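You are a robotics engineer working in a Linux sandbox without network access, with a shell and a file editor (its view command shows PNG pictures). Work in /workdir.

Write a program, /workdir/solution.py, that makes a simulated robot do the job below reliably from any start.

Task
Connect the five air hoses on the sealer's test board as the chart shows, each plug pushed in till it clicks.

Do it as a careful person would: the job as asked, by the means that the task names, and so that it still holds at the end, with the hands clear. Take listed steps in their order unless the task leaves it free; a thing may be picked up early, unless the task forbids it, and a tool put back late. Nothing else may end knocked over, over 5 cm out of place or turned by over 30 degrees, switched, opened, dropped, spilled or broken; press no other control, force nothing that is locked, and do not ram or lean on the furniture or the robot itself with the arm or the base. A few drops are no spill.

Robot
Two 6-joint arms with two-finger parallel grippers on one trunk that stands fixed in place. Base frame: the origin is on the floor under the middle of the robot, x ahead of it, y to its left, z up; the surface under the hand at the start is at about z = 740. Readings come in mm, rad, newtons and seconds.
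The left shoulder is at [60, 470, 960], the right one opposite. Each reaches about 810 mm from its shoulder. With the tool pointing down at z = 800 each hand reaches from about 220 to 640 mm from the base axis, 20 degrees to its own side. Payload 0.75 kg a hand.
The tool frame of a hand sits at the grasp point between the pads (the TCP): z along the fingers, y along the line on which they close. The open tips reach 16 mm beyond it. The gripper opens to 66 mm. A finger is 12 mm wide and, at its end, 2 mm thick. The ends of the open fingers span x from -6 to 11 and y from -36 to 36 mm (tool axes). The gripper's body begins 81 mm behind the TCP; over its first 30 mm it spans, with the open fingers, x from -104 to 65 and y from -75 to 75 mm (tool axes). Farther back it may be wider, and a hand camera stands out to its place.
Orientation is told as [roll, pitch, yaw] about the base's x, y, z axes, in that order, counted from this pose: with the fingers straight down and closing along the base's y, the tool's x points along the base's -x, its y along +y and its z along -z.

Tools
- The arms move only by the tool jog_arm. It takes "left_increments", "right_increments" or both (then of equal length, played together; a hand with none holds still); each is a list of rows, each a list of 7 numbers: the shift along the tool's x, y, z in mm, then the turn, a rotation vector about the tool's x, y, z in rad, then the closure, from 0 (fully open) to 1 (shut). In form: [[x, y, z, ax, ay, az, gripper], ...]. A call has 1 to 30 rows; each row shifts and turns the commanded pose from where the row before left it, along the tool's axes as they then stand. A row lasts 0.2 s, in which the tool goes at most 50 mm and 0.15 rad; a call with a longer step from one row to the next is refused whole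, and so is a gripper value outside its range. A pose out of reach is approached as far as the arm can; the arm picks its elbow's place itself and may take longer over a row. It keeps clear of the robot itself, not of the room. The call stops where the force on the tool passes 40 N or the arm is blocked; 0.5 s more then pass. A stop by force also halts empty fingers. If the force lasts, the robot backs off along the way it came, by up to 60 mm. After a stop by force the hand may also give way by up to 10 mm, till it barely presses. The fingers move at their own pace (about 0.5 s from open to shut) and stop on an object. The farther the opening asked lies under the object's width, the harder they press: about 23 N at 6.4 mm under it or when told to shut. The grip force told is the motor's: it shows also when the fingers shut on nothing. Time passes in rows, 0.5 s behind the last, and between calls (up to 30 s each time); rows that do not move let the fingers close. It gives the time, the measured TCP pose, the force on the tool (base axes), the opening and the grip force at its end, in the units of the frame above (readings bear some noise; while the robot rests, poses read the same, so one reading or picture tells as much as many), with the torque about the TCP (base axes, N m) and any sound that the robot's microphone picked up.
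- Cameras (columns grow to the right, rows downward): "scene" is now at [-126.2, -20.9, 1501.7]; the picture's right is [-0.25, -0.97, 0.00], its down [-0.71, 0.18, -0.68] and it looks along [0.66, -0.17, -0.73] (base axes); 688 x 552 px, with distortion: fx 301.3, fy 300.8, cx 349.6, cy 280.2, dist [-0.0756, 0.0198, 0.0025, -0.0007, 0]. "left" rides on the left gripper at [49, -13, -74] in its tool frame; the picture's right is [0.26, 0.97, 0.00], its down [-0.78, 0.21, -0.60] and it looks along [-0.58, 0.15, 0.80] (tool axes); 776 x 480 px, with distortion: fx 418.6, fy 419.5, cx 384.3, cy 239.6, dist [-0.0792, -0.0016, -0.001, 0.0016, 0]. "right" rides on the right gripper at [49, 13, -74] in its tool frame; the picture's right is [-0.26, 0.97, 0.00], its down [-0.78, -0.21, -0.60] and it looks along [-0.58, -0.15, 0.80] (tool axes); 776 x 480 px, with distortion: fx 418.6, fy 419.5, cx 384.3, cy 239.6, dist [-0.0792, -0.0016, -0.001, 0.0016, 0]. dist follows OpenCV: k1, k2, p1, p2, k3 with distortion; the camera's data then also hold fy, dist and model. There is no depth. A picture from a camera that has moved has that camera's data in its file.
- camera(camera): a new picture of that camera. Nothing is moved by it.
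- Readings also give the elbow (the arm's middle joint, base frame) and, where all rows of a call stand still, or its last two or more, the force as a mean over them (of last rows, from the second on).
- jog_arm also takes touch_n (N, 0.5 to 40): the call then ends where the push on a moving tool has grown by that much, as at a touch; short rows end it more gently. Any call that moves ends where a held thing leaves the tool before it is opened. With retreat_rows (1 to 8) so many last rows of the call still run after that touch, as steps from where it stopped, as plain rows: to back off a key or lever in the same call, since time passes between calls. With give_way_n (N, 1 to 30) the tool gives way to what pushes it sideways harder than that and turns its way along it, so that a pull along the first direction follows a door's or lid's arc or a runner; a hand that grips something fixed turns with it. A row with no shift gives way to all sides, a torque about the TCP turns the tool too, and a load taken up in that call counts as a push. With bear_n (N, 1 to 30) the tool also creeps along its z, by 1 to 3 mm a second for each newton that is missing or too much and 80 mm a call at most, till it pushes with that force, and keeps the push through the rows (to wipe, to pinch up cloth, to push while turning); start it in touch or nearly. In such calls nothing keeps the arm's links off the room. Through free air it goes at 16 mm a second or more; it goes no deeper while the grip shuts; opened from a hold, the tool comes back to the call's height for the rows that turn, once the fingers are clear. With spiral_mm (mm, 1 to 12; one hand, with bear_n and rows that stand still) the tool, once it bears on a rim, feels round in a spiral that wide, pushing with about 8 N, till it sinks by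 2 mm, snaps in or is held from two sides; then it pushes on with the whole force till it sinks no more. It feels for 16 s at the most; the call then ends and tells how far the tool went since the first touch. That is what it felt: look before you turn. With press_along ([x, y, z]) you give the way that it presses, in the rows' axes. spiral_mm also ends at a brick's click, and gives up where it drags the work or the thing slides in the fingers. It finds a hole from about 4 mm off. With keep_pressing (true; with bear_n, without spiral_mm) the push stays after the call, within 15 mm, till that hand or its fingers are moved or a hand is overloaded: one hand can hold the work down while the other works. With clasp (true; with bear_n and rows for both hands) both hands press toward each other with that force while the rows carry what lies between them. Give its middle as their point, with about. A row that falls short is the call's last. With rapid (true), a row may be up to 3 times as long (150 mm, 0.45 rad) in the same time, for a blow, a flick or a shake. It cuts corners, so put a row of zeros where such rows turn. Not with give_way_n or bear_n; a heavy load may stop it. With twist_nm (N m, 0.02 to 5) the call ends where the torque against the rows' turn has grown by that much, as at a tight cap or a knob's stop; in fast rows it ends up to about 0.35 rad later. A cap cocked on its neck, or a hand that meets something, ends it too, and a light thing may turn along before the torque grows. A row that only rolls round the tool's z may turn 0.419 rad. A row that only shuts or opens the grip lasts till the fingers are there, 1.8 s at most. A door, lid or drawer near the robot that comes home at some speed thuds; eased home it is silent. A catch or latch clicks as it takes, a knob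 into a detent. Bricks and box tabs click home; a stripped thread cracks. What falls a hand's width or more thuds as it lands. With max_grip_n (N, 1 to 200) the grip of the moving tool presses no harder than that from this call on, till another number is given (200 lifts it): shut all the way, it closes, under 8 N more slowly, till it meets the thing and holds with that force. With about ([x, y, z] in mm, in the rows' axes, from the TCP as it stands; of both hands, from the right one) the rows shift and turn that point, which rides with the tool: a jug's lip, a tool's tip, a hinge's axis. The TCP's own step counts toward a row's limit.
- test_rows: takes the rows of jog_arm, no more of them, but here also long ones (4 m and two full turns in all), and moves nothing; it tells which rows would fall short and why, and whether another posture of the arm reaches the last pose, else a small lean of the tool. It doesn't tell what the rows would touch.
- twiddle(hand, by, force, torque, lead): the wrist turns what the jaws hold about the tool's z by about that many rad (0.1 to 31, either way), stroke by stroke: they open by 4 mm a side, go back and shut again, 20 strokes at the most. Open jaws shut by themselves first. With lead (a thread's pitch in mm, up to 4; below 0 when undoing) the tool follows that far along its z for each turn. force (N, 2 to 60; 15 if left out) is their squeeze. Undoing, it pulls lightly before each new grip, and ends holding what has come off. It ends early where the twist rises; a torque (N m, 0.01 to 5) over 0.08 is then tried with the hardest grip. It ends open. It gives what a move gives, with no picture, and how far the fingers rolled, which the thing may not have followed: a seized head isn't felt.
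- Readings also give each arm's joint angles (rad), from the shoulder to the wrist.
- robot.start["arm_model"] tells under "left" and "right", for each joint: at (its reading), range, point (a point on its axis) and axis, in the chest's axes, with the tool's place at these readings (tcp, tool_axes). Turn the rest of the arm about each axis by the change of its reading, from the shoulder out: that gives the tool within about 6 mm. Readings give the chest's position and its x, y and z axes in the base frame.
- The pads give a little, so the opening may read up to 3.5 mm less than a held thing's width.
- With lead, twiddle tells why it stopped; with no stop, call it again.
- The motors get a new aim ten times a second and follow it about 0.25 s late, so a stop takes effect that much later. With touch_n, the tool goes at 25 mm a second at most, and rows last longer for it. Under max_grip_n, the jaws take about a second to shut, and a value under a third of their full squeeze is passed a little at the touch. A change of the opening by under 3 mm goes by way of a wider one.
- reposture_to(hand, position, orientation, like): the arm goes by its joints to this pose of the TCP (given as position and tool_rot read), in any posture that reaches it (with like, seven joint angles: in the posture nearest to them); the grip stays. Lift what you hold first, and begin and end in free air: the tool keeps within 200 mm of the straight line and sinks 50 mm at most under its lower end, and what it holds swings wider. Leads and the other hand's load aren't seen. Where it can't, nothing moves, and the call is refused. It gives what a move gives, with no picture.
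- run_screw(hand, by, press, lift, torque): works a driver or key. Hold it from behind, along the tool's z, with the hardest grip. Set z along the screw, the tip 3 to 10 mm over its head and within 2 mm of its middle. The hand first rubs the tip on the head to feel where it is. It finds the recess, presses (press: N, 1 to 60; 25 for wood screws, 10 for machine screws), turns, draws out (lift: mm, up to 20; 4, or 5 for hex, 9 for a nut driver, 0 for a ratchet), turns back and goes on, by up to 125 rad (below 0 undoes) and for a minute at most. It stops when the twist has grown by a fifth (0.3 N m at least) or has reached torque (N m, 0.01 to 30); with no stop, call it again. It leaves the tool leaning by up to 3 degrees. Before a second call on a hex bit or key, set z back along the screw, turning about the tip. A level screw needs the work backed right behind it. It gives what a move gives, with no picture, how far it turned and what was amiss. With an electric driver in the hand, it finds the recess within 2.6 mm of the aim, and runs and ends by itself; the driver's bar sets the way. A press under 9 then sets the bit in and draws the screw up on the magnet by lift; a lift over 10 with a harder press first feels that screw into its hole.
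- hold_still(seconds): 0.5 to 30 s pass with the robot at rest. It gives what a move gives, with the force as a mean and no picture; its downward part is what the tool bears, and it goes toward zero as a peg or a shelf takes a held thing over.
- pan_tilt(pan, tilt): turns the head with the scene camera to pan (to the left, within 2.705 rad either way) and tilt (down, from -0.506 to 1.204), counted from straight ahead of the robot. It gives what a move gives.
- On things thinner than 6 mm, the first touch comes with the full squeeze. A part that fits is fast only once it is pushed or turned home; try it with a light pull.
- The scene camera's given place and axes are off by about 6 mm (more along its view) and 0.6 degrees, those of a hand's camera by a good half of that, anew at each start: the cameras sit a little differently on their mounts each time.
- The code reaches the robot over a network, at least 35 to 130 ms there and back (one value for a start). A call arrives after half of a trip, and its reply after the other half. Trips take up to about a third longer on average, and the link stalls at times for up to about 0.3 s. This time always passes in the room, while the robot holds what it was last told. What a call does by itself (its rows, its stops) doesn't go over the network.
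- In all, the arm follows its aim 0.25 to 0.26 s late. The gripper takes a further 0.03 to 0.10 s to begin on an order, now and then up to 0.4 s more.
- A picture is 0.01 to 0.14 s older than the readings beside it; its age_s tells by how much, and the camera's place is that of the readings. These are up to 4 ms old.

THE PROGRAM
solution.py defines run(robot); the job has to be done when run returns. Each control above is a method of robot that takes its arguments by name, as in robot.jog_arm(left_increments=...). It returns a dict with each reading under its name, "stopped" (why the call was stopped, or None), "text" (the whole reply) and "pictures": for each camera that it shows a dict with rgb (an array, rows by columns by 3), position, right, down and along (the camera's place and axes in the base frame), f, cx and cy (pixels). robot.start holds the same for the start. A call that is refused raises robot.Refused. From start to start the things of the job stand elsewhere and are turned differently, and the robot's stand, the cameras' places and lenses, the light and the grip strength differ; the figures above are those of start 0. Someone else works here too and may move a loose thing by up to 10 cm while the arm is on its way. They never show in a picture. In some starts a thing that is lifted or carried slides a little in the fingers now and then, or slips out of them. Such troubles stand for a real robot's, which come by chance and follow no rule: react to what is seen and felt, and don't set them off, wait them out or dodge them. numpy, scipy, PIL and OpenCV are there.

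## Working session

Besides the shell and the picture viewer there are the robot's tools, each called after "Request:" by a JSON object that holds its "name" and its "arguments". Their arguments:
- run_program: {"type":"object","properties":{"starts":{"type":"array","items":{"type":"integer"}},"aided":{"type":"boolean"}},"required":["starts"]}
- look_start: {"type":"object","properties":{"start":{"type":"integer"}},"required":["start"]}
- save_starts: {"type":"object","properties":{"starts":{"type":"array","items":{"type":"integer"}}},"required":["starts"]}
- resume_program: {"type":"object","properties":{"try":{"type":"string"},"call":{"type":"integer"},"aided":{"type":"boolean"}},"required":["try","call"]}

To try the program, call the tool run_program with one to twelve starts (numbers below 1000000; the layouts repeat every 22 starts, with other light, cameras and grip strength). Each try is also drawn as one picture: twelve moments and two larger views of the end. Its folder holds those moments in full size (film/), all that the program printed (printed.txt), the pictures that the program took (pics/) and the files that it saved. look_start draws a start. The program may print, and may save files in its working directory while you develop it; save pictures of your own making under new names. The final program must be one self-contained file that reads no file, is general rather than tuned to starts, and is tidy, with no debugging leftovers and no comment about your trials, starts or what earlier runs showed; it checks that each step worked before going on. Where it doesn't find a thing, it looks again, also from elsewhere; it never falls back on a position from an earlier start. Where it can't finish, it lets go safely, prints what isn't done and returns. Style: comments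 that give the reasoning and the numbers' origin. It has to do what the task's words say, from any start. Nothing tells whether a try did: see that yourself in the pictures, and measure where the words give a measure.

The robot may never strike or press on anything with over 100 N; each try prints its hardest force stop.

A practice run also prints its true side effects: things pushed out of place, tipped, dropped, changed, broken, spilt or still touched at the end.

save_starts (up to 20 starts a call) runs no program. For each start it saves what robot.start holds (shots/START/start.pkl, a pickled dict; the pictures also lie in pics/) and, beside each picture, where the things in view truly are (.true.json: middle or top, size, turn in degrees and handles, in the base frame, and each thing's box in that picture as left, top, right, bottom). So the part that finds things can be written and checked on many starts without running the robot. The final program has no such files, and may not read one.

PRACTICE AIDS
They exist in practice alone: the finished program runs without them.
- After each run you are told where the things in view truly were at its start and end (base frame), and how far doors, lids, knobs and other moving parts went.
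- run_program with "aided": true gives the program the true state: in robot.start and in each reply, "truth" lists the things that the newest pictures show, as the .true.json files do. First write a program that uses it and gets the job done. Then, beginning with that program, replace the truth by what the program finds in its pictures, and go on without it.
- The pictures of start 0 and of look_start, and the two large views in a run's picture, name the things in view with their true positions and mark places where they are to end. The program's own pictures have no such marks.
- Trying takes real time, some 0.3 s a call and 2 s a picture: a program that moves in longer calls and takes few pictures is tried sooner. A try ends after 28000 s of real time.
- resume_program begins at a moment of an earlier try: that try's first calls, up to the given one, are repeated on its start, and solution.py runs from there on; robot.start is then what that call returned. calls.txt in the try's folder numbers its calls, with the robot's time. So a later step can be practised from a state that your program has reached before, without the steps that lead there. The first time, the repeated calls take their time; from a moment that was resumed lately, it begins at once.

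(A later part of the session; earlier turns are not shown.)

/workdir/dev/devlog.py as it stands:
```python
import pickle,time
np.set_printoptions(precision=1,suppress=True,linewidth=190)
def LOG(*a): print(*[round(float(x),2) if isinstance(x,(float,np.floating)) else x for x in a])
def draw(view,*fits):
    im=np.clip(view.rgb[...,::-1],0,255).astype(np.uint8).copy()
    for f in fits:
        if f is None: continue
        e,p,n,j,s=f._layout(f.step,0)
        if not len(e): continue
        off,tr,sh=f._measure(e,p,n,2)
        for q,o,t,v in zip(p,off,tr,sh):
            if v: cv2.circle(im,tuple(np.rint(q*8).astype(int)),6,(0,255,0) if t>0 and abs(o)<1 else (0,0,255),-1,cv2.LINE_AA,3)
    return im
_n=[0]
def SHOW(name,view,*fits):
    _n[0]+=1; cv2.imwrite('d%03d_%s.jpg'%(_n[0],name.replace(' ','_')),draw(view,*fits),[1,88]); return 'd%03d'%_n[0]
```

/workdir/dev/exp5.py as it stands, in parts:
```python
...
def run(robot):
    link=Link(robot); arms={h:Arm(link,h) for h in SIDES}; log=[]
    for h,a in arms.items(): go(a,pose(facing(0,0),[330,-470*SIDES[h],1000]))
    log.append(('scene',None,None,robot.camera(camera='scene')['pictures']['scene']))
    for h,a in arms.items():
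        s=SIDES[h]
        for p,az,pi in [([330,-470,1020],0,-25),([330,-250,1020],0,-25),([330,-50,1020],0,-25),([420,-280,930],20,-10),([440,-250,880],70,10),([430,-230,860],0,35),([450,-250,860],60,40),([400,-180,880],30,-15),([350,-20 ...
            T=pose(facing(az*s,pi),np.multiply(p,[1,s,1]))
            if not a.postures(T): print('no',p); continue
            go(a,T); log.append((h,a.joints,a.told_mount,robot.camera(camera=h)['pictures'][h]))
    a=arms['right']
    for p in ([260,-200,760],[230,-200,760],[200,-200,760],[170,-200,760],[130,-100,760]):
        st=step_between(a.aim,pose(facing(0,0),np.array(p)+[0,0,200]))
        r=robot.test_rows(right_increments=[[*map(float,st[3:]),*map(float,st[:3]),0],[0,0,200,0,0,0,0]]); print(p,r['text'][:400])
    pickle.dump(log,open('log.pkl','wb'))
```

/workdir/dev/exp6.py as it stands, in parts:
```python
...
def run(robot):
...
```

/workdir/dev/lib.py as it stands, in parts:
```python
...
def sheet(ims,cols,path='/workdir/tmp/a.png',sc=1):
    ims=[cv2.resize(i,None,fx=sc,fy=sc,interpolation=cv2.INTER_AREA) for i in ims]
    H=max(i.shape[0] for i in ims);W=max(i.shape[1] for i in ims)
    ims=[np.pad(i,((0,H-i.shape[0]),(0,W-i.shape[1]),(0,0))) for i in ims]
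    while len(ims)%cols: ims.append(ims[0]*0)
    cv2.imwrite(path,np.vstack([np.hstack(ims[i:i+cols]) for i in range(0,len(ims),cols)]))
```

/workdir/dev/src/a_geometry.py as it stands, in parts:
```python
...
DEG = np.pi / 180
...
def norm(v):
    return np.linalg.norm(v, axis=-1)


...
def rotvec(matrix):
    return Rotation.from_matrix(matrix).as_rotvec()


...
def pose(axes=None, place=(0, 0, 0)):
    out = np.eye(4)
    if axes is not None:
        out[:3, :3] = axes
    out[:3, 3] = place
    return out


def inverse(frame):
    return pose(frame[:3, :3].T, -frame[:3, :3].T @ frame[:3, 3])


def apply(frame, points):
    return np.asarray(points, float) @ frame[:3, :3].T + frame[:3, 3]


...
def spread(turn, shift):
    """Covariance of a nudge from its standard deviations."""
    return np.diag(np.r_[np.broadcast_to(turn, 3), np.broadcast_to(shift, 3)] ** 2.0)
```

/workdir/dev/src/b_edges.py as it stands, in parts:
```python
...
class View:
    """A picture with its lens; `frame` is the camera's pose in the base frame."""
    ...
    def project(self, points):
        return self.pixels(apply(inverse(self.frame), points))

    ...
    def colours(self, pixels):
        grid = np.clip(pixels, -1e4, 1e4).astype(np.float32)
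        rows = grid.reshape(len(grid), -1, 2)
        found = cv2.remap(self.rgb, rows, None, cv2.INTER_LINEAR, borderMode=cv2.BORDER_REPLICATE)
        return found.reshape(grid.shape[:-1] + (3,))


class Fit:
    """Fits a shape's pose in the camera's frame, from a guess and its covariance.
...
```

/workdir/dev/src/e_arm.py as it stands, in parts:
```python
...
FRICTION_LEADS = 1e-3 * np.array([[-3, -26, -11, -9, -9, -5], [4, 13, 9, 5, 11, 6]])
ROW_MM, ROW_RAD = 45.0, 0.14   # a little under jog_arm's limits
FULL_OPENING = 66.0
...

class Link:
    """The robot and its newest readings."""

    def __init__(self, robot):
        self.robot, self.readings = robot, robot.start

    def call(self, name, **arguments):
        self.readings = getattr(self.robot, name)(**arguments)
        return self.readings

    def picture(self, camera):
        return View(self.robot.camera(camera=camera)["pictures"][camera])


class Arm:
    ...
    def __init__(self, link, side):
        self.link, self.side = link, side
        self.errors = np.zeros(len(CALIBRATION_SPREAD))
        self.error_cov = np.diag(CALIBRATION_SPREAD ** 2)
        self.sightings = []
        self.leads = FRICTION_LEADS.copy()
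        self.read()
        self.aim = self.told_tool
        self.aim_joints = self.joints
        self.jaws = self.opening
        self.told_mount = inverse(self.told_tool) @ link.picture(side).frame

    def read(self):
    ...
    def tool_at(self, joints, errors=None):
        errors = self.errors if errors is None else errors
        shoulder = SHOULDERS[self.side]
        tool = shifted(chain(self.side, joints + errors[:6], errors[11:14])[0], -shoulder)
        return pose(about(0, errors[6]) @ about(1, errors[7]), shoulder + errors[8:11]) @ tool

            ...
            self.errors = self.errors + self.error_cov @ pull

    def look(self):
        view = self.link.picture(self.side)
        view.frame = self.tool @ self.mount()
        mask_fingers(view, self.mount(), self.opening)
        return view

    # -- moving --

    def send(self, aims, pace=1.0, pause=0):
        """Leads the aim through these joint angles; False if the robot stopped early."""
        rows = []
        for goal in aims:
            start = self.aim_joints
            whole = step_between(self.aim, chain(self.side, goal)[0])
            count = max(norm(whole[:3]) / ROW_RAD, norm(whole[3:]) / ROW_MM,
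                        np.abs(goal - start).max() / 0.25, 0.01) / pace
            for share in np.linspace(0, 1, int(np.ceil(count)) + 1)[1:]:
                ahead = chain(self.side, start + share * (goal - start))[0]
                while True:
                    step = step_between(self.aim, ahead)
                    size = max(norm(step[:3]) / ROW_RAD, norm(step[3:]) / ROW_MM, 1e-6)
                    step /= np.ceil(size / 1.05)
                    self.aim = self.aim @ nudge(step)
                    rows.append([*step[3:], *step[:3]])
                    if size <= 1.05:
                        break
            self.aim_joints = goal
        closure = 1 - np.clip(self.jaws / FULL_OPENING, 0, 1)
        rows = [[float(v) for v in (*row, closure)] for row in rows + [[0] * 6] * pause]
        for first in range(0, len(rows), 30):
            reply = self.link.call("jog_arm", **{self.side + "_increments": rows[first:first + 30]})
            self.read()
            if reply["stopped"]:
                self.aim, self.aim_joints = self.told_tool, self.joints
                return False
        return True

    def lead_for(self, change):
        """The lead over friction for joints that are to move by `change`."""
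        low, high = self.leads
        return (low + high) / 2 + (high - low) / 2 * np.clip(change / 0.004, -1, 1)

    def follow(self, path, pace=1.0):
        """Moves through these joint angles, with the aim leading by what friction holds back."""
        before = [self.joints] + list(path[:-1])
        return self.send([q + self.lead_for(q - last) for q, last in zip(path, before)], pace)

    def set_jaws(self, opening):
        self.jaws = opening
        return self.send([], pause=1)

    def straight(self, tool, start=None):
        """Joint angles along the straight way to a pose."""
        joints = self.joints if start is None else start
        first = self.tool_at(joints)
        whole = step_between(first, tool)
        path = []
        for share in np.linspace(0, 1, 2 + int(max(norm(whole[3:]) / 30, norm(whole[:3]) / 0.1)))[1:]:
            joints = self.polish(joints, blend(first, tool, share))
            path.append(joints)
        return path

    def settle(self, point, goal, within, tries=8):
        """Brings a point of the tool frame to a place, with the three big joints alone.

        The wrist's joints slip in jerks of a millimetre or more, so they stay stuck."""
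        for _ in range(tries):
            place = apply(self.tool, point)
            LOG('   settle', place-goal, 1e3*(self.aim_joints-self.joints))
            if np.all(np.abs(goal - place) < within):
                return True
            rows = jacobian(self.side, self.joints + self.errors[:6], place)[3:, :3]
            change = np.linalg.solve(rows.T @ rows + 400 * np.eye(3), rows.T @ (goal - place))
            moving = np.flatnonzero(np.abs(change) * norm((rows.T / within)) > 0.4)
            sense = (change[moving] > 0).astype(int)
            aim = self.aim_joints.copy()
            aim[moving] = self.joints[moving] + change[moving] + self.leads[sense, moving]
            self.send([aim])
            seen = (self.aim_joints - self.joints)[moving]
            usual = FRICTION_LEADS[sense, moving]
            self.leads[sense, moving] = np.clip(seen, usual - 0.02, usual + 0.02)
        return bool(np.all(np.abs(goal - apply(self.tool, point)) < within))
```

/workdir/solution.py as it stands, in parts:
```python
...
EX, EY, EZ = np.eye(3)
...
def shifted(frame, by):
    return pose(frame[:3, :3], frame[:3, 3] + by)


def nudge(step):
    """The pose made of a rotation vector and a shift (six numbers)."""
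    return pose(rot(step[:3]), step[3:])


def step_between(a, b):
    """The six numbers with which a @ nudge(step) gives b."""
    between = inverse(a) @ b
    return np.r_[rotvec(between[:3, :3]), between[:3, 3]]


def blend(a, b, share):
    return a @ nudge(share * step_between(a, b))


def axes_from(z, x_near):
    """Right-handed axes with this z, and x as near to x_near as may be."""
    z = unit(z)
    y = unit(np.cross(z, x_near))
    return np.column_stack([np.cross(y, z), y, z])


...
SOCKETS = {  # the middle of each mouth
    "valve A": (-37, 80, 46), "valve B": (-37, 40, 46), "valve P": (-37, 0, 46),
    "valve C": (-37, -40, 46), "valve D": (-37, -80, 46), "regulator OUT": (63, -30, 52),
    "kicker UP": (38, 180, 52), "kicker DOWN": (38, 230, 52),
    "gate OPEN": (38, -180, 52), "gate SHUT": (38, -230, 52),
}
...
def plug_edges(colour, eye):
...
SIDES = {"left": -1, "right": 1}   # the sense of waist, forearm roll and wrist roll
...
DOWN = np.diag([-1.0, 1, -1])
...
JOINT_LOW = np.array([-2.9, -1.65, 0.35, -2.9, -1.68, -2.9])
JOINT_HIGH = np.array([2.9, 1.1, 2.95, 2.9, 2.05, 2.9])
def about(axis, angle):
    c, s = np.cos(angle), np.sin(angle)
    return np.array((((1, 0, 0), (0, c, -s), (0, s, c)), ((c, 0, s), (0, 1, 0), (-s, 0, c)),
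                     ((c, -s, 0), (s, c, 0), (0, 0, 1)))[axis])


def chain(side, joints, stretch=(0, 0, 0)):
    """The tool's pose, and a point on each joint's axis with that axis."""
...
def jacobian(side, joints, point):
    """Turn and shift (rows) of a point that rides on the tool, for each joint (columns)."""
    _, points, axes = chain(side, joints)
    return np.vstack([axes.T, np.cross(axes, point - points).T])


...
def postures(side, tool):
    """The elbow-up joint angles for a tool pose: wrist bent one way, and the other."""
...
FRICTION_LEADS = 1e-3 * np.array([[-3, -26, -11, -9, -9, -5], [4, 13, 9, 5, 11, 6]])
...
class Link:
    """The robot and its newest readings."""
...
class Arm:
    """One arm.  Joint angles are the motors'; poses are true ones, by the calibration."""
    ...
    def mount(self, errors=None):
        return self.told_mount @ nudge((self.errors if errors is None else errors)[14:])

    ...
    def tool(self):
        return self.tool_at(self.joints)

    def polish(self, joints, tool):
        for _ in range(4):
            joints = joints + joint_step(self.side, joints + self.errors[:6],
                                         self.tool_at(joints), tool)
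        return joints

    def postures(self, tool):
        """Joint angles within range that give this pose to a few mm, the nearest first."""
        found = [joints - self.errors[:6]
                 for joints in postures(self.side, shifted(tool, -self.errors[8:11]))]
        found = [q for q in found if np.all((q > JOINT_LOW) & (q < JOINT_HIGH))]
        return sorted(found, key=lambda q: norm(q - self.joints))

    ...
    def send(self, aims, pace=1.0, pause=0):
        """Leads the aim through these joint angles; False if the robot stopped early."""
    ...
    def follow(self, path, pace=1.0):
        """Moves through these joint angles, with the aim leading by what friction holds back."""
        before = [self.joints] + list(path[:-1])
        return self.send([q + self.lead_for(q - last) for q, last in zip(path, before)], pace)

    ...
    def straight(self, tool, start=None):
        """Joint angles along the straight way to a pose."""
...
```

View /workdir/tmp/a.png

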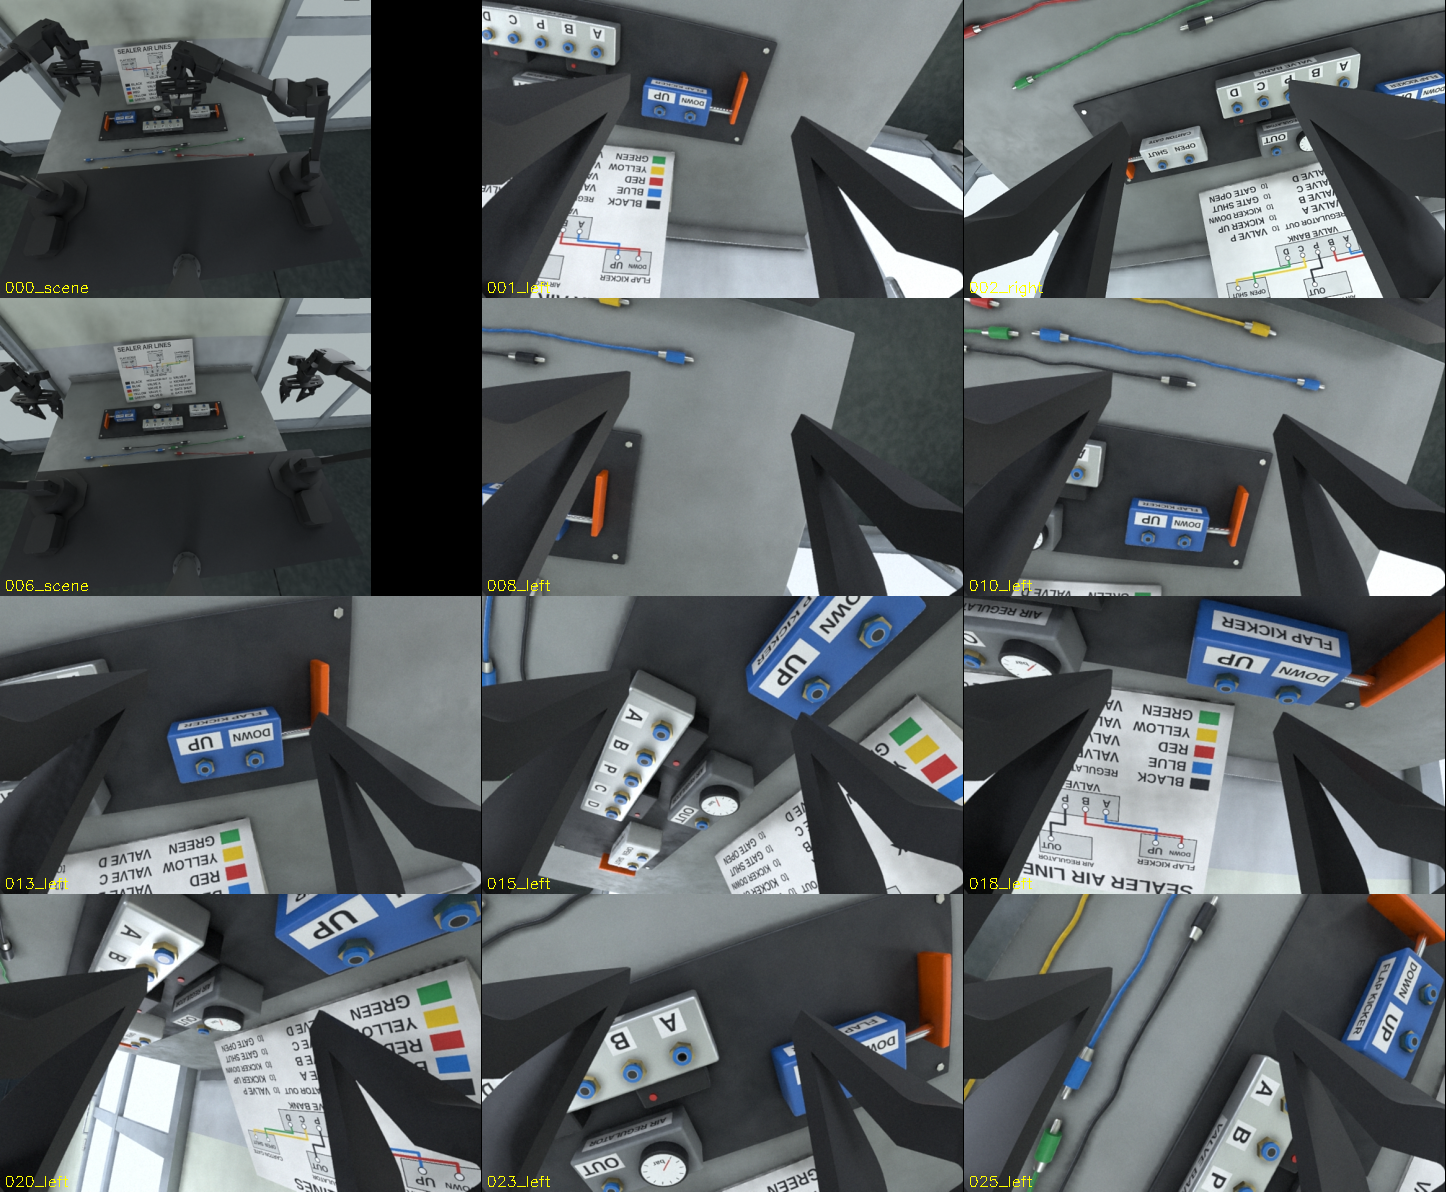

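```bash
cd /workdir && cat > dev/t15.py <<'E'
from lib import *
def find_board(view):
    def near(guess,turn,shift):
        return Fit(view,board_edges,inverse(view.frame)@guess,spread([.006,.006,turn],[shift,shift,6])).run(2)
    fits=[near(pose(None,[x,y,740]),4*DEG,35) for x in (450,550,650) for y in range(-300,301,100)]
    fits.sort(key=lambda f:-f.score)
    return near(view.frame@fits[0].frame,DEG,5),fits
out={};ims=[]
for s in list(range(24))+[30]:
    st=pickle.load(open('/workdir/shots/%d/start.pkl'%s,'rb')); v=View(st['pictures']['scene']); t=time.time()
    f,fits=find_board(v); B=v.frame@f.frame; out[s]=B
    other=[g for g in fits if norm((v.frame@g.frame-B)[:3,3])>15][0]
    print(s,B[:3,3].round(),(rotvec(B[:3,:3])/DEG).round(1),'share %.2f score %.0f other %.2f %.0f t %.1f'%(f.share,f.score,other.share,other.score,time.time()-t))
    X,Y=np.meshgrid(np.arange(250,-400,-4.),np.arange(720,-720,-4.),indexing='ij')
    im=v.colours(v.project(apply(B,np.stack([X,Y,0*X],-1))))[...,::-1].astype(np.uint8).copy()
    cv2.rectangle(im,(int((720-550)/4),0),(int((720+550)/4),int((250+280)/4)),(0,0,255),1); cv2.putText(im,str(s),(3,16),0,.6,(0,255,255),2); ims.append(im)
pickle.dump(out,open('/workdir/dev/boards.pkl','wb')); sheet(ims[:24],4)
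E
cd dev && python t15.py
```

```text
0 [ 526. -121.  750.] [-0.2  0.1  0.6] share 0.50 score 400 other 0.26 115 t 2.4
1 [479. -82. 736.] [-0.1  0.  -0.1] share 0.53 score 432 other 0.29 145 t 2.2
2 [536. -84. 743.] [-0.5 -0.3  0.3] share 0.53 score 439 other 0.28 140 t 2.4
3 [476.  32. 751.] [0.5 0.  0.4] share 0.54 score 447 other 0.28 148 t 2.4
4 [541. -76. 742.] [ 0.4 -0.4 -0.1] share 0.50 score 405 other 0.25 109 t 2.5
5 [541. -70. 740.] [ 0.2 -0.1  0.1] share 0.52 score 423 other 0.29 142 t 2.5
6 [485.  17. 746.] [-0.1 -0.1 -0.1] share 0.53 score 436 other 0.28 141 t 2.3
7 [481.  60. 748.] [-0.2 -0.3 -0.3] share 0.51 score 415 other 0.27 128 t 2.3
8 [ 586. -125.  742.] [ 0.3 -0.1  0.1] share 0.46 score 356 other 0.25 108 t 2.2
9 [476. -28. 746.] [-0.2  0.2  0.3] share 0.56 score 471 other 0.28 143 t 2.3
10 [488. -28. 741.] [-0.2 -0.3  0.2] share 0.56 score 465 other 0.29 156 t 2.2
11 [ 491. -126.  725.] [-0.1  0.2  0.2] share 0.54 score 441 other 0.33 201 t 2.4
12 [528. -34. 751.] [ 0.  -0.2 -0.2] share 0.50 score 400 other 0.26 126 t 2.6
13 [ 533. -130.  752.] [ 0.6 -0.3 -0.2] share 0.55 score 454 other 0.29 152 t 2.3
14 [534. -78. 739.] [-0.1 -0.3  0.3] share 0.49 score 388 other 0.25 111 t 2.2
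15 [484.  79. 737.] [0.1 0.2 0.3] share 0.48 score 381 other 0.26 116 t 2.2
16 [494. -80. 742.] [ 0.1 -0.5  0.1] share 0.55 score 453 other 0.27 132 t 2.1
17 [531. -74. 733.] [ 0.6 -0.  -0.1] share 0.52 score 428 other 0.28 141 t 2.1
18 [481. -19. 740.] [ 0.4  0.1 -0.1] share 0.58 score 490 other 0.29 160 t 2.1
19 [534. -28. 734.] [-0.6 -0.1  0.6] share 0.52 score 423 other 0.28 140 t 2.1
20 [ 578. -138.  739.] [-0.   0.4 -0.1] share 0.49 score 384 other 0.27 131 t 2.1
21 [473. -79. 753.] [ 0.2  0.1 -0.3] share 0.54 score 447 other 0.27 132 t 2.1
22 [ 532. -124.  753.] [-0.1  0.   0.4] share 0.54 score 452 other 0.28 141 t 2.2
23 [494. -81. 751.] [-0.2 -0.6 -0. ] share 0.54 score 442 other 0.29 143 t 2.3
30 [ 580. -131.  748.] [-0.7  0.   0.6] share 0.49 score 385 other 0.26 120 t 2.3
```

View /workdir/tmp/a.png

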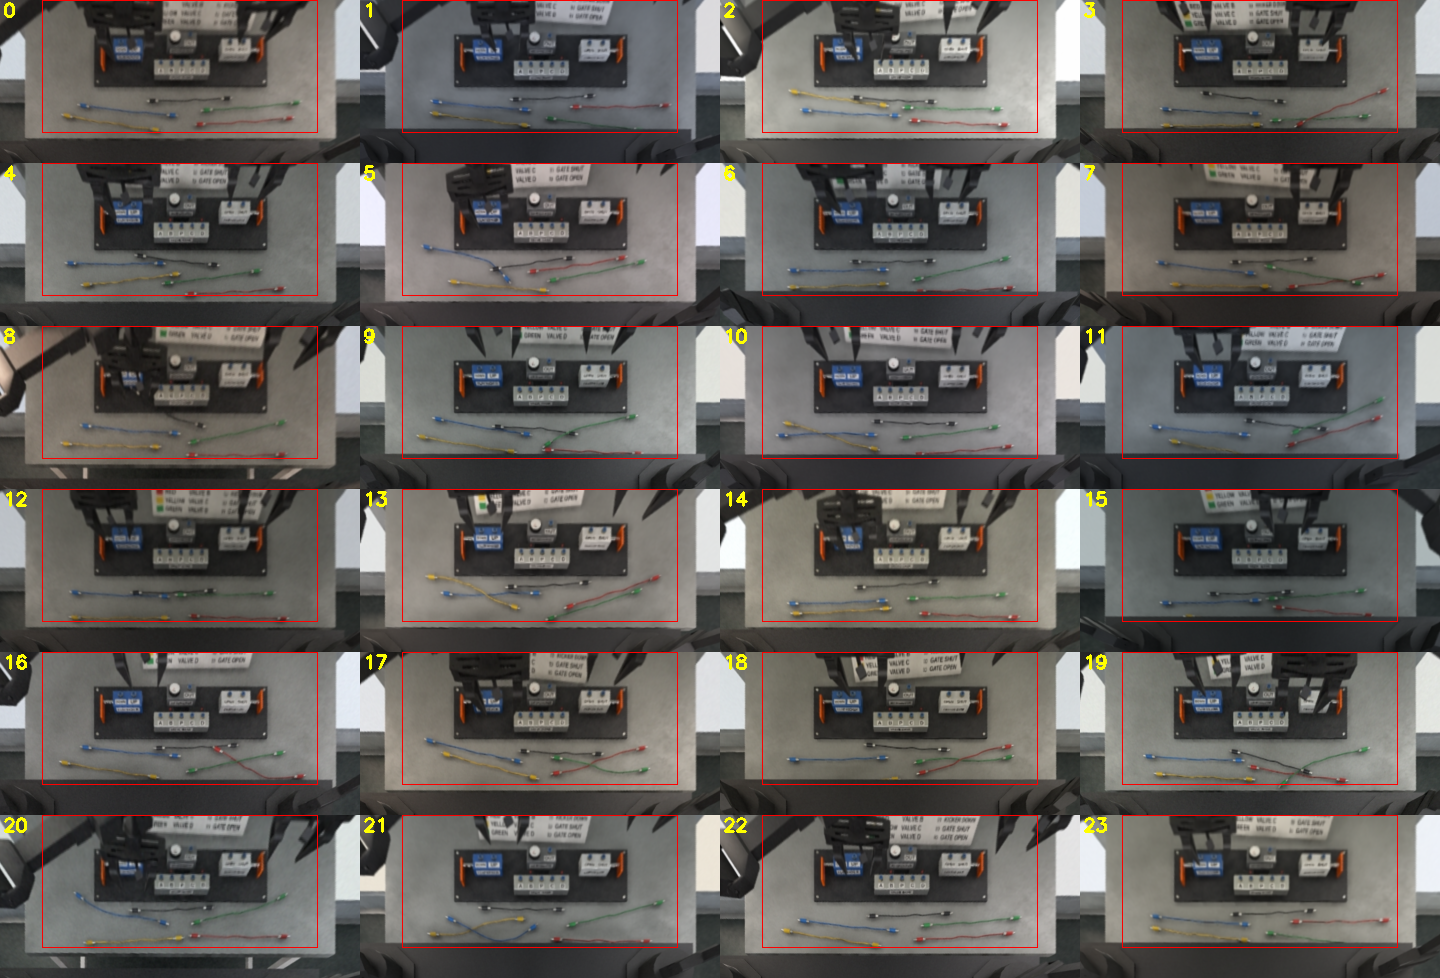

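```bash
cd /workdir && cat > dev/exp7.py <<'E'
STIFFNESS = 1000*np.array([200,190,330,40,120,20.])
def go(arm,T,pace=1):
    q=arm.polish(arm.postures(T)[0],T)
    ok=arm.follow([arm.joints+s*(q-arm.joints) for s in (.25,.5,.75,1)],pace); LOG('q',q*57.3)
def creep(self,tool,push=None):
    start=self.joints; goal=self.polish(start,tool)
    J=jacobian(self.side,start+self.errors[:6],apply(tool,11*EZ))[3:]
    low,high=self.leads; lever=np.maximum(norm(J.T),60)
    lead=(low+high)/2+(high-low)/2*np.clip((goal-start)*lever/.3,-1,1)
    give=-J[2]/STIFFNESS
    self.send([goal+lead+(push or 0)*give],.15)
    if push is None:
        for j in np.flatnonzero(np.abs(self.joints-start)*lever>.8):
            s=int(self.joints[j]>start[j]); seen=np.clip(self.aim_joints[j]-self.joints[j],FRICTION_LEADS[s,j]-.015,FRICTION_LEADS[s,j]+.015)
            self.leads[s,j]+=.6*(seen-self.leads[s,j])
    return J[2]@(self.aim_joints-self.joints-lead)/(J[2]@give)
def run(robot):
    link=Link(robot); arm=Arm(link,'right'); B=pose(None,[535,-130,740]); arm.jaws=0
    arm.errors=np.array([0.02567773745740205, 0.0019375671973019624, 0.0016436121972594631, -0.07649667728647028, -0.027317598117396348, -0.005505577575196165, -0.003846932349669668, -0.0036122948517125445, -1.095642369106252, 2.930247288811832, -0.6522172715270409, -0.07661141768334408, -0.4350811527966741, 0.059654448161363734, -0.002889219397033696, -0.0003461174199243069, 0.00077437406424371, -0.6521553411013247, -2.8245238984983603, 9.940789066696158])
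    arm.aim_joints=arm.joints+1e-3*np.array([0,-26,-8,-6,0,3]); arm.aim=chain('right',arm.aim_joints)[0]
    hold=pose(about(1,55.3*DEG),[3.6,0,9.6])
    def look(hold,name):
        v=arm.look(); f=Fit(v,lambda e:plug_edges('green',e),inverse(arm.mount())@hold,spread([.02,.1,.001],[2,.5,2.5])).run()
        hold=arm.mount()@f.frame
        b=Fit(v,board_edges,inverse(v.frame)@B,spread(.5*DEG,2),np.eye(4)).run(); mouth=apply(v.frame@b.frame,SOCKETS[name])
        LOG(SHOW('held',v,f,b),f.share,b.share,hold[:3,3],np.arctan2(hold[0,2],hold[2,2])/DEG,'mouth',mouth-apply(B,SOCKETS[name])); return hold,mouth
    def over(up,off=(0,0,0)): return pose(axes_from(-EZ,-about(2,az*DEG)[:,0]),mouth+off+(24+up)*EZ)@inverse(hold)
    def err(): return apply(arm.tool@hold,24*EZ)-mouth
    az=0; mouth=apply(B,SOCKETS['valve D']); go(arm,over(60,[-60,0,0]),.6)
    for name,az,off in [('valve D',0,(0,0,0)),('valve D',0,(2,0,0)),('valve D',0,(-2.5,0,0)),('valve C',15,(0,3,0)),('gate OPEN',0,(0,0,0)),('valve D',0,(0,0,0))]:
        mouth=apply(B,SOCKETS[name]); arm.follow(arm.straight(over(22,[-25,0,0])),.6); hold,mouth=look(hold,name)
        creep(arm,over(16,off)); o=[err()]; creep(arm,over(10,off)); o+=[err()]; hold,mouth=look(hold,name)
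        for up in (6,2.5): creep(arm,over(up,off)); o+=[err()]
        LOG(name,off,*o); F=0; o=[]
        while F<4 and err()[2]>-4: F=creep(arm,over(err()[2]-2,off),max(F,0)+.5); o+=[err(),F]
        LOG('   ',*o)
        if len(locals().setdefault('n',[]))==5: break
        locals()['n'].append(1); arm.follow(arm.straight(shifted(arm.tool,30*EZ)),.3)
    for k in range(14):
        F=creep(arm,over(err()[2]-2),F+1); r=link.readings; LOG(k,err(),F,r['right_force'],arm.opening,r.get('heard'))
        if r.get('heard'): break
    look(hold,name); T=arm.tool
    for p in (0,-3,-6,-9,-12):
        F=creep(arm,shifted(T,EZ),p); r=link.readings; LOG('pull',p,err(),F,r['right_force'],r.get('heard'))
    look(hold,name)
E
sed -i "s/        if len(locals().setdefault('n',\[\]))==5: break/        n+=1\n        if n==6: break/; s/locals()\['n'\].append(1); //; s/    az=0; mouth/    n=az=0; mouth/" dev/exp7.py; cat dev/src/*.py dev/devlog.py dev/exp7.py > solution.py
```

```text
(no output)
```

Request:
{"name": "resume_program", "arguments": {"try": "006_start0", "call": 28}}

```text
start 0: the program ran to its end; ended at 118 s after 85 calls; force stops 0; side effects: air green hose a is still touched; picture: runs/010_start0/film.png
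truly, at the start (base frame, mm): black air hose middle [381.0, -165.0, 744.0]; black hose plug middle [376.0, -17.0, 747.0], turned 117.0 degrees; black hose plug middle [386.0, -313.0, 747.0], turned 102.0 degrees; blue air hose middle [338.0, 79.0, 743.0]; blue hose plug middle [357.0, 256.0, 747.0], turned 94.0 degrees; blue hose plug middle [319.0, -98.0, 747.0], turned 117.0 degrees; red air hose middle [295.0, -382.0, 743.0]; red hose plug middle [283.0, -204.0, 747.0], turned 112.0 degrees; red hose plug middle [307.0, -560.0, 747.0], turned 114.0 degrees; yellow air hose middle [288.0, 145.0, 743.0]; yellow hose plug middle [316.0, 321.0, 747.0], turned 105.0 degrees; yellow hose plug middle [260.0, -31.0, 747.0], turned 92.0 degrees; green air hose middle [354.0, -409.0, 743.0]; green hose plug middle [339.0, -232.0, 747.0], turned 109.0 degrees; green hose plug middle [368.0, -587.0, 747.0], turned 112.0 degrees; air line chart middle [760.0, -200.0, 873.0], turned -91.0 degrees
truly, at the end (base frame, mm): black air hose middle [381.0, -165.0, 744.0]; black hose plug middle [376.0, -17.0, 747.0], turned 117.0 degrees; black hose plug middle [386.0, -313.0, 747.0], turned 102.0 degrees; blue air hose middle [338.0, 79.0, 743.0]; blue hose plug middle [357.0, 256.0, 747.0], turned 94.0 degrees; blue hose plug middle [319.0, -98.0, 747.0], turned 117.0 degrees; red air hose middle [295.0, -382.0, 743.0]; red hose plug middle [283.0, -204.0, 747.0], turned 112.0 degrees; red hose plug middle [307.0, -560.0, 747.0], turned 114.0 degrees; yellow air hose middle [288.0, 145.0, 743.0]; yellow hose plug middle [316.0, 321.0, 747.0], turned 105.0 degrees; yellow hose plug middle [260.0, -31.0, 747.0], turned 92.0 degrees; green air hose middle [490.0, -321.0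, 801.0]; green hose plug middle [494.0, -210.0, 798.0], turned 3.0 degrees; green hose plug middle [401.0, -439.0, 747.0], turned 128.0 degrees; air line chart middle [760.0, -200.0, 873.0], turned -91.0 degrees
q [ 49.4  17.2 124.4  89.5 -38.  -48.1]
d001 0.55 0.54 [ 3.5 -0.9 10.9] 57.79 mouth [-0.1 -0.7  0. ]
d002 0.57 0.51 [ 3.4 -1.  11.1] 58.42 mouth [-0.3 -0.8  0.2]
valve D (0, 0, 0) [ 0.6 -0.4 12.6] [ 0.8 -0.6 10.8] [-1.4 -2.4  3.6] [-1.   0.1  2.2]
    [ 0.2 -1.4 -0.5] 0.07 [ 0.6 -0.4 -1.7] 1.03 [ 1.  -0.1 -2.6] 2.12 [ 0.9 -0.4 -3.3] 3.32 [ 0.9 -0.3 -4.1] 4.48
d003 0.57 0.52 [ 3.  -1.1 12.3] 50.88 mouth [-0.4 -0.8  0. ]
d004 0.49 0.56 [ 2.7 -1.2 13. ] 50.08 mouth [-0.2 -0.8  0.2]
valve D (2, 0, 0) [ 0.1  1.3 13.8] [ 1.5  0.3 10.9] [1.9 2.  4.2] [ 1.3 -1.1  1.8]
    [ 1.5 -0.2 -1.1] -0.05 [ 2.3 -0.  -3.2] 0.41 [ 2.3 -0.2 -4.9] 1.11
d005 0.47 0.55 [ 2.3 -1.4 14.1] 49.62 mouth [-0.2 -0.7 -0. ]
d006 0.48 0.54 [ 2.3 -1.3 14. ] 49.76 mouth [ 0.  -0.9  0.3]
valve D (-2.5, 0, 0) [-4.9  0.1 15.1] [-1.5 -0.1 11.5] [-2.4 -0.3  5.4] [-3.  -0.1  1.7]
    [-3.2 -0.6 -1.4] -0.11 [-2.1  0.3 -1.6] 1.5 [-1.1  0.5 -2. ] 2.91 [-1.   0.6 -1.9] 4.6
d007 0.46 0.51 [ 2.6 -1.3 13.4] 50.96 mouth [ 0.2 -0.8  0.2]
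d008 0.5 0.52 [ 2.8 -1.2 12.7] 52.05 mouth [ 0.1 -0.9 -0. ]
valve C (0, 3, 0) [-1.   3.9 15.9] [ 1.   2.8 10. ] [-1.   2.9  5.7] [-0.2  2.   1.6]
    [-0.3  2.7 -0.7] 0.35 [ 0.8  3.8 -1.1] 1.67 [ 1.   3.6 -1.3] 3.08 [ 1.1  3.7 -1.3] 4.61
d009 0.5 0.61 [ 2.6 -1.3 13.3] 52.98 mouth [ 0.  -0.9  0.2]
d010 0.48 0.59 [ 2.5 -1.4 13.5] 52.15 mouth [ 0.  -0.7 -0. ]
gate OPEN (0, 0, 0) [-0.5  0.2 15.3] [-0.5  0.4  8.5] [-0.7  1.   5.8] [-0.4  0.6  2.9]
    [-0.1  0.7  0.4] 0.29 [ 0.2  1.3 -2.2] 0.5 [-0.   0.3 -4. ] 1.1 [ 0.2  0.3 -4.8] 2.22
d011 0.51 0.54 [ 2.5 -1.2 12.8] 44.49 mouth [-0.2 -0.7 -0. ]
d012 0.4 0.57 [ 2.7 -1.1 12.5] 44.42 mouth [ 0.1 -0.9 -0. ]
valve D (0, 0, 0) [ 0.4 -1.1 16.7] [ 1.4 -0.5 10.3] [ 0.  -0.5  4.2] [0.4 0.1 3. ]
    [-0.8 -0.5 -0. ] -0.12 [ 0.2  0.1 -2.1] 0.49 [-0.   0.1 -3.4] 1.37 [ 0.2  0.3 -3.9] 2.76 [ 0.4  0.1 -6. ] 3.18
0 [ 0.6  0.2 -7.3] 4.61 [0.3, 0.7, 7.3] 12.9 None
1 [ 0.4  0.3 -8.2] 6.24 [-2.0, -0.2, 10.4] 12.9 None
2 [ 0.6  0.3 -9. ] 7.95 [-4.7, -3.6, 13.8] 12.9 None
3 [  0.6  -0.2 -12.6] 8.03 [-1.3, -0.2, 11.0] 12.9 snap
d013 0.38 0.44 [ 2.9 -1.1 12.4] 44.39 mouth [-0.  -1.2 -0.3]
pull 0 [  0.5  -0.1 -13. ] -0.84 [4.8, 0.8, -4.9] None
pull -3 [  0.3  -0.2 -12.9] -3.79 [6.8, 4.0, -12.2] None
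pull -6 [  0.5  -0.1 -12.8] -6.72 [6.0, 4.8, -11.2] None
pull -9 [  0.5  -0.2 -12.7] -9.68 [5.5, 7.1, -13.4] None
pull -12 [  0.4  -0.1 -12.4] -12.48 [1.3, 2.0, -15.0] None
d014 0.37 0.43 [ 2.9 -1.1 12.5] 44.14 mouth [-0.2 -1.  -0.2]
```

```bash
cd /workdir && python - <<'E'
s=open('dev/src/e_arm.py').read()
s=s.replace('''ROW_MM, ROW_RAD = 45.0, 0.14''','''# N mm per rad of lead, measured by pressing the fingertips on the table.
STIFFNESS = 1e3 * np.array([200, 190, 330, 40, 120, 20])
ROW_MM, ROW_RAD = 45.0, 0.14''')
s=s.replace('''class Link:''','''class Mishap(Exception):
    """A step did not go as it should."""


class Link:''')
i=s.index('    # -- moving --')
s=s[:i]+'''    # -- moving --

    def take_aim(self):
        """Rows add to an aim that cannot be read; reposture_to sets it to a known pose."""
        self.aim_joints = self.joints + FRICTION_LEADS.mean(0)
        self.aim = chain(self.side, self.aim_joints)[0]
        turn = Rotation.from_matrix(self.aim[:3, :3] @ DOWN).as_euler("xyz")
        try:
            self.link.call("reposture_to", hand=self.side, position=self.aim[:3, 3].tolist(),
                           orientation=turn.tolist(), like=np.insert(self.joints, 2, 0).tolist())
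            self.aim_known = True
        except self.link.robot.Refused:
            self.aim_known = False
        self.read()
        LOG('take_aim', self.side, self.aim_known, 1e3 * (self.aim_joints - self.joints))

    def send(self, aims, pace=1.0, pause=0):
        """Leads the aim through these joint angles; gives what was heard meanwhile."""
        rows = []
        for goal in aims:
            start = self.aim_joints
            whole = step_between(self.aim, chain(self.side, goal)[0])
            count = max(norm(whole[:3]) / ROW_RAD, norm(whole[3:]) / ROW_MM,
                        np.abs(goal - start).max() / 0.25, 0.01) / pace
            for share in np.linspace(0, 1, int(np.ceil(count)) + 1)[1:]:
                ahead = chain(self.side, start + share * (goal - start))[0]
                size = np.inf
                while size > 1.05:
                    step = step_between(self.aim, ahead)
                    size = max(norm(step[:3]) / ROW_RAD, norm(step[3:]) / ROW_MM, 1e-6)
                    step /= np.ceil(size / 1.05)
                    self.aim = self.aim @ nudge(step)
                    rows.append([*step[3:], *step[:3]])
            self.aim_joints = goal
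        closure = 1 - self.jaws / FULL_OPENING
        rows = [[float(v) for v in (*row, closure)] for row in rows + [[0] * 6] * pause]
        heard = ""
        for first in range(0, len(rows), 30):
            reply = self.link.call("jog_arm", **{self.side + "_increments": rows[first:first + 30]})
            self.read()
            heard += str(reply.get("heard") or "")
            NOTE(reply)
            if reply["stopped"]:
                self.take_aim()
                raise Mishap(f"the {self.side} arm was stopped: {reply['stopped']}")
        return heard

    def lead_for(self, change, least):
        """The lead over friction for joints that are to move by `change`."""
        low, high = self.leads
        return (low + high) / 2 + (high - low) / 2 * np.clip(change / least, -1, 1)

    def follow(self, path, pace=1.0):
        """Moves through these joint angles, with the aim leading by what friction holds back."""
        before = [self.joints] + list(path[:-1])
        self.send([q + self.lead_for(q - last, 0.004) for q, last in zip(path, before)], pace)

    def set_jaws(self, opening):
        self.jaws = opening
        self.send([], pause=1)

    def straight(self, tool, start=None):
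        """Joint angles along the straight way to a pose, as far as the joints' ranges go."""
        path = [self.joints if start is None else start]
        first = self.tool_at(path[0])
        whole = step_between(first, tool)
        count = 1 + int(max(norm(whole[3:]) / 20, norm(whole[:3]) / 0.1))
        for share in np.linspace(0, 1, count + 1)[1:]:
            joints = self.polish(path[-1], blend(first, tool, share))
            path.append(np.clip(joints, JOINT_LOW - 0.08, JOINT_HIGH + 0.08))
        return path[1:]

    def creep(self, tool, push=None):
        """A short, exact move; in touch with something, `push` N bear straight down on it.

        An aim that is just set lower would push aslant, as the joints are unequally soft.
        Gives the push that the arm's lag shows afterwards, and what was heard."""
        start, goal = self.joints, self.polish(self.joints, tool)
        rows = jacobian(self.side, start + self.errors[:6], apply(tool, 11 * EZ))[3:]
        lever = np.maximum(norm(rows.T), 60)
        lead, per_newton = self.lead_for(goal - start, 0.3 / lever), -rows[2] / STIFFNESS
        heard = self.send([goal + lead + (push or 0) * per_newton], pace=0.15)
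        lag = self.aim_joints - self.joints
        if push is None:   # friction changes with the posture: learn it from joints that slid
            for joint in np.flatnonzero(np.abs(self.joints - start) * lever > 0.8):
                cell = int(self.joints[joint] > start[joint]), joint
                seen = FRICTION_LEADS[cell] + np.clip(lag[joint] - FRICTION_LEADS[cell], -0.02, 0.02)
                self.leads[cell] += 0.6 * (seen - self.leads[cell])
        return rows[2] @ (lag - lead) / (rows[2] @ per_newton), heard
'''
s=s.replace('''        self.aim = self.told_tool
        self.aim_joints = self.joints
        self.jaws = self.opening
        self.told_mount = inverse(self.told_tool) @ link.picture(side).frame
''','''        self.aim, self.aim_joints, self.aim_known = self.told_tool, self.joints, False
        self.jaws = FULL_OPENING
        self.hold = None   # the pose of a held plug in the tool frame
        self.told_mount = inverse(self.told_tool) @ link.picture(side).frame
''')
open('dev/src/e_arm.py','w').write(s)
E
cat > dev/exp8.py <<'E'
def NOTE(r):
    x=[l for l in r['text'].split('\n') if not l.startswith(('left_','right_','chest','head','time'))]
    if x: print(x)
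def facing(az,pitch): return about(2,az*DEG)@about(1,-pitch*DEG)@DOWN
def probe(a):
    o=[]
    for s in (1,-1,-1,1):
        a.send([a.aim_joints+s*.06],.4); o.append(1e3*(a.aim_joints-a.joints))
    LOG(a.side,(o[0]+o[3])/2,(o[1]+o[2])/2)
def run(robot):
    link=Link(robot); arms={h:Arm(link,h) for h in SIDES}
    for h,a in arms.items():
        a.read(); a.follow([a.postures(pose(facing(0,0),[380,-400*SIDES[h],1000]))[0]])
        probe(a); t=link.readings['time_s']; a.take_aim(); NOTE(link.readings); print(link.readings['time_s']-t); probe(a)
        a.follow([a.postures(pose(facing(0,50),[430,-200*SIDES[h],950]))[0]]); probe(a); a.take_aim(); probe(a)
    a.follow([a.postures(pose(facing(0,0),[600,-470,1100]))[0]])
    r=link.call('jog_arm',right_increments=[[-40,0,0,0,0,0,0]]*2); NOTE(r); print(r['stopped'],[k for k in r if '_' not in k])
E
cat dev/src/*.py dev/devlog.py dev/exp8.py > solution.py
```

```text
(no output)
```

Request:
{"name": "run_program", "arguments": {"starts": [8]}}

```text
start 8: the program crashed; ended at 61 s after 42 calls; force stops 0; side effects: none; picture: runs/011_start8/film.png
truly, at the start (base frame, mm): black air hose middle [483.0, -72.0, 749.0]; black hose plug middle [562.0, 51.0, 755.0], turned 142.0 degrees; black hose plug middle [431.0, -210.0, 747.0], turned -17.0 degrees; blue air hose middle [414.0, 70.0, 743.0]; blue hose plug middle [429.0, 247.0, 747.0], turned 102.0 degrees; blue hose plug middle [401.0, -107.0, 747.0], turned 119.0 degrees; red air hose middle [315.0, -352.0, 743.0]; red hose plug middle [314.0, -174.0, 747.0], turned 108.0 degrees; red hose plug middle [317.0, -530.0, 747.0], turned 110.0 degrees; yellow air hose middle [352.0, 146.0, 743.0]; yellow hose plug middle [358.0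, 324.0, 747.0], turned 112.0 degrees; yellow hose plug middle [347.0, -32.0, 747.0], turned 100.0 degrees; green air hose middle [405.0, -355.0, 743.0]; green hose plug middle [367.0, -181.0, 747.0], turned 117.0 degrees; green hose plug middle [444.0, -529.0, 747.0], turned 119.0 degrees
truly, at the end (base frame, mm): black air hose middle [483.0, -72.0, 749.0]; black hose plug middle [562.0, 51.0, 755.0], turned 142.0 degrees; black hose plug middle [431.0, -210.0, 747.0], turned -17.0 degrees; blue air hose middle [414.0, 70.0, 743.0]; blue hose plug middle [429.0, 247.0, 747.0], turned 102.0 degrees; blue hose plug middle [401.0, -107.0, 747.0], turned 119.0 degrees; red air hose middle [315.0, -352.0, 743.0]; red hose plug middle [314.0, -174.0, 747.0], turned 108.0 degrees; red hose plug middle [317.0, -530.0, 747.0], turned 110.0 degrees; yellow air hose middle [352.0, 146.0, 743.0]; yellow hose plug middle [358.0, 324.0, 747.0], turned 112.0 degrees; yellow hose plug middle [347.0, -32.0, 747.0], turned 100.0 degrees; green air hose middle [405.0, -355.0, 743.0]; green hose plug middle [367.0, -181.0, 747.0], turned 117.0 degrees; green hose plug middle [444.0, -529.0, 747.0], turned 119.0 degrees; air line chart middle [854.0, -245.0, 873.0], turned -93.0 degrees
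ue [-0.6 -6.7 -3.2 -2.8  0.7  0.9]
["left joints allow a turn about the tool's z of: [4.887, -1.222]"]
["left joints allow a turn about the tool's z of: [4.712, -1.222]"]
["left joints allow a turn about the tool's z of: [4.712, -1.222]"]
["left joints allow a turn about the tool's z of: [4.712, -1.222]"]
left [ 3.8  1.6 -2.6  4.2 10.3 -0.7] [ -1.6 -36.8 -16.1   0.9  -0.2  -6.7]
["right joints allow a turn about the tool's z of: [2.793, -3.142]"]
["right joints allow a turn about the tool's z of: [2.793, -3.316]"]
["right joints allow a turn about the tool's z of: [2.793, -3.142]"]
["right joints allow a turn about the tool's z of: [2.793, -3.142]"]
["right joints allow a turn about the tool's z of: [2.793, -3.142]"]
right [ 2.3  5.  12.3 -2.6  4.8  6.1] [ -4.  -23.7  -5.9 -11.1  -6.4  -3.5]
take_aim right True [ 1.  -9.6 -0.5 -3.4 -3.2 -0.7]
0.7999999999999972
["right joints allow a turn about the tool's z of: [2.793, -3.316]"]
["right joints allow a turn about the tool's z of: [2.793, -3.142]"]
["right joints allow a turn about the tool's z of: [2.793, -3.142]"]
["right joints allow a turn about the tool's z of: [2.793, -3.142]"]
right [3.1 1.8 2.3 3.  3.4 2.2] [ -7.9 -31.7 -14.1  -3.1  -7.3 -10.1]
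["right joints allow a turn about the tool's z of: [1.222, -4.712]"]
["right joints allow a turn about the tool's z of: [1.222, -4.712]"]
["right joints allow a turn about the tool's z of: [1.222, -4.712]"]
["right joints allow a turn about the tool's z of: [1.396, -4.712]"]
["right joints allow a turn about the tool's z of: [1.222, -4.712]"]
right [ 4.6  1.   0.7 -0.9  8.6  4.5] [ -3.7 -32.7 -15.   -9.1  -5.4   0.6]
take_aim right True [ 0.1 -7.3 -1.4 -1.3 -1.3 -5. ]
["right joints allow a turn about the tool's z of: [1.222, -4.712]"]
["right joints allow a turn about the tool's z of: [1.222, -4.712]"]
["right joints allow a turn about the tool's z of: [1.396, -4.712]"]
["right joints allow a turn about the tool's z of: [1.222, -4.712]"]
right [ 5.2 -2.5  4.3 -1.3  7.4  6.4] [  1.1 -34.2 -14.5  -7.2   0.1   0.3]
Traceback (most recent call last):
  File "solution.py", line 791, in run
    a.follow([a.postures(pose(facing(0,0),[600,-470,1100]))[0]])
              ~~~~~~~~~~~~~~~~~~~~~~~~~~~~~~~~~~~~~~~~~~~~~^^^
IndexError: list index out of range
```

```bash
cd /workdir && grep -v "joints allow" runs/011_start8/printed.txt | head -14
```

```text
left [ 11.9  13.1   3.8 -15.1   8.9  16.5] [ 11.3 -16.6 -15.5 -23.3   4.8  11. ]
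take_aim left True [-0.2 -6.6 -2.6 -2.3  0.7 -2.2]
0.9000000000000004
left [0.  1.2 0.4 1.  6.  0.5] [  0.5 -26.6 -16.3  -4.3  -8.1   0.8]
left [ 3.1 -1.8 -1.4  8.8 10.1 -5. ] [ -1.4 -32.8 -20.2  -1.3  -2.2  -4.9]
take_aim left True [-0.6 -6.7 -3.2 -2.8  0.7  0.9]
left [ 3.8  1.6 -2.6  4.2 10.3 -0.7] [ -1.6 -36.8 -16.1   0.9  -0.2  -6.7]
right [ 2.3  5.  12.3 -2.6  4.8  6.1] [ -4.  -23.7  -5.9 -11.1  -6.4  -3.5]
take_aim right True [ 1.  -9.6 -0.5 -3.4 -3.2 -0.7]
0.7999999999999972
right [3.1 1.8 2.3 3.  3.4 2.2] [ -7.9 -31.7 -14.1  -3.1  -7.3 -10.1]
right [ 4.6  1.   0.7 -0.9  8.6  4.5] [ -3.7 -32.7 -15.   -9.1  -5.4   0.6]
take_aim right True [ 0.1 -7.3 -1.4 -1.3 -1.3 -5. ]
right [ 5.2 -2.5  4.3 -1.3  7.4  6.4] [  1.1 -34.2 -14.5  -7.2   0.1   0.3]
```

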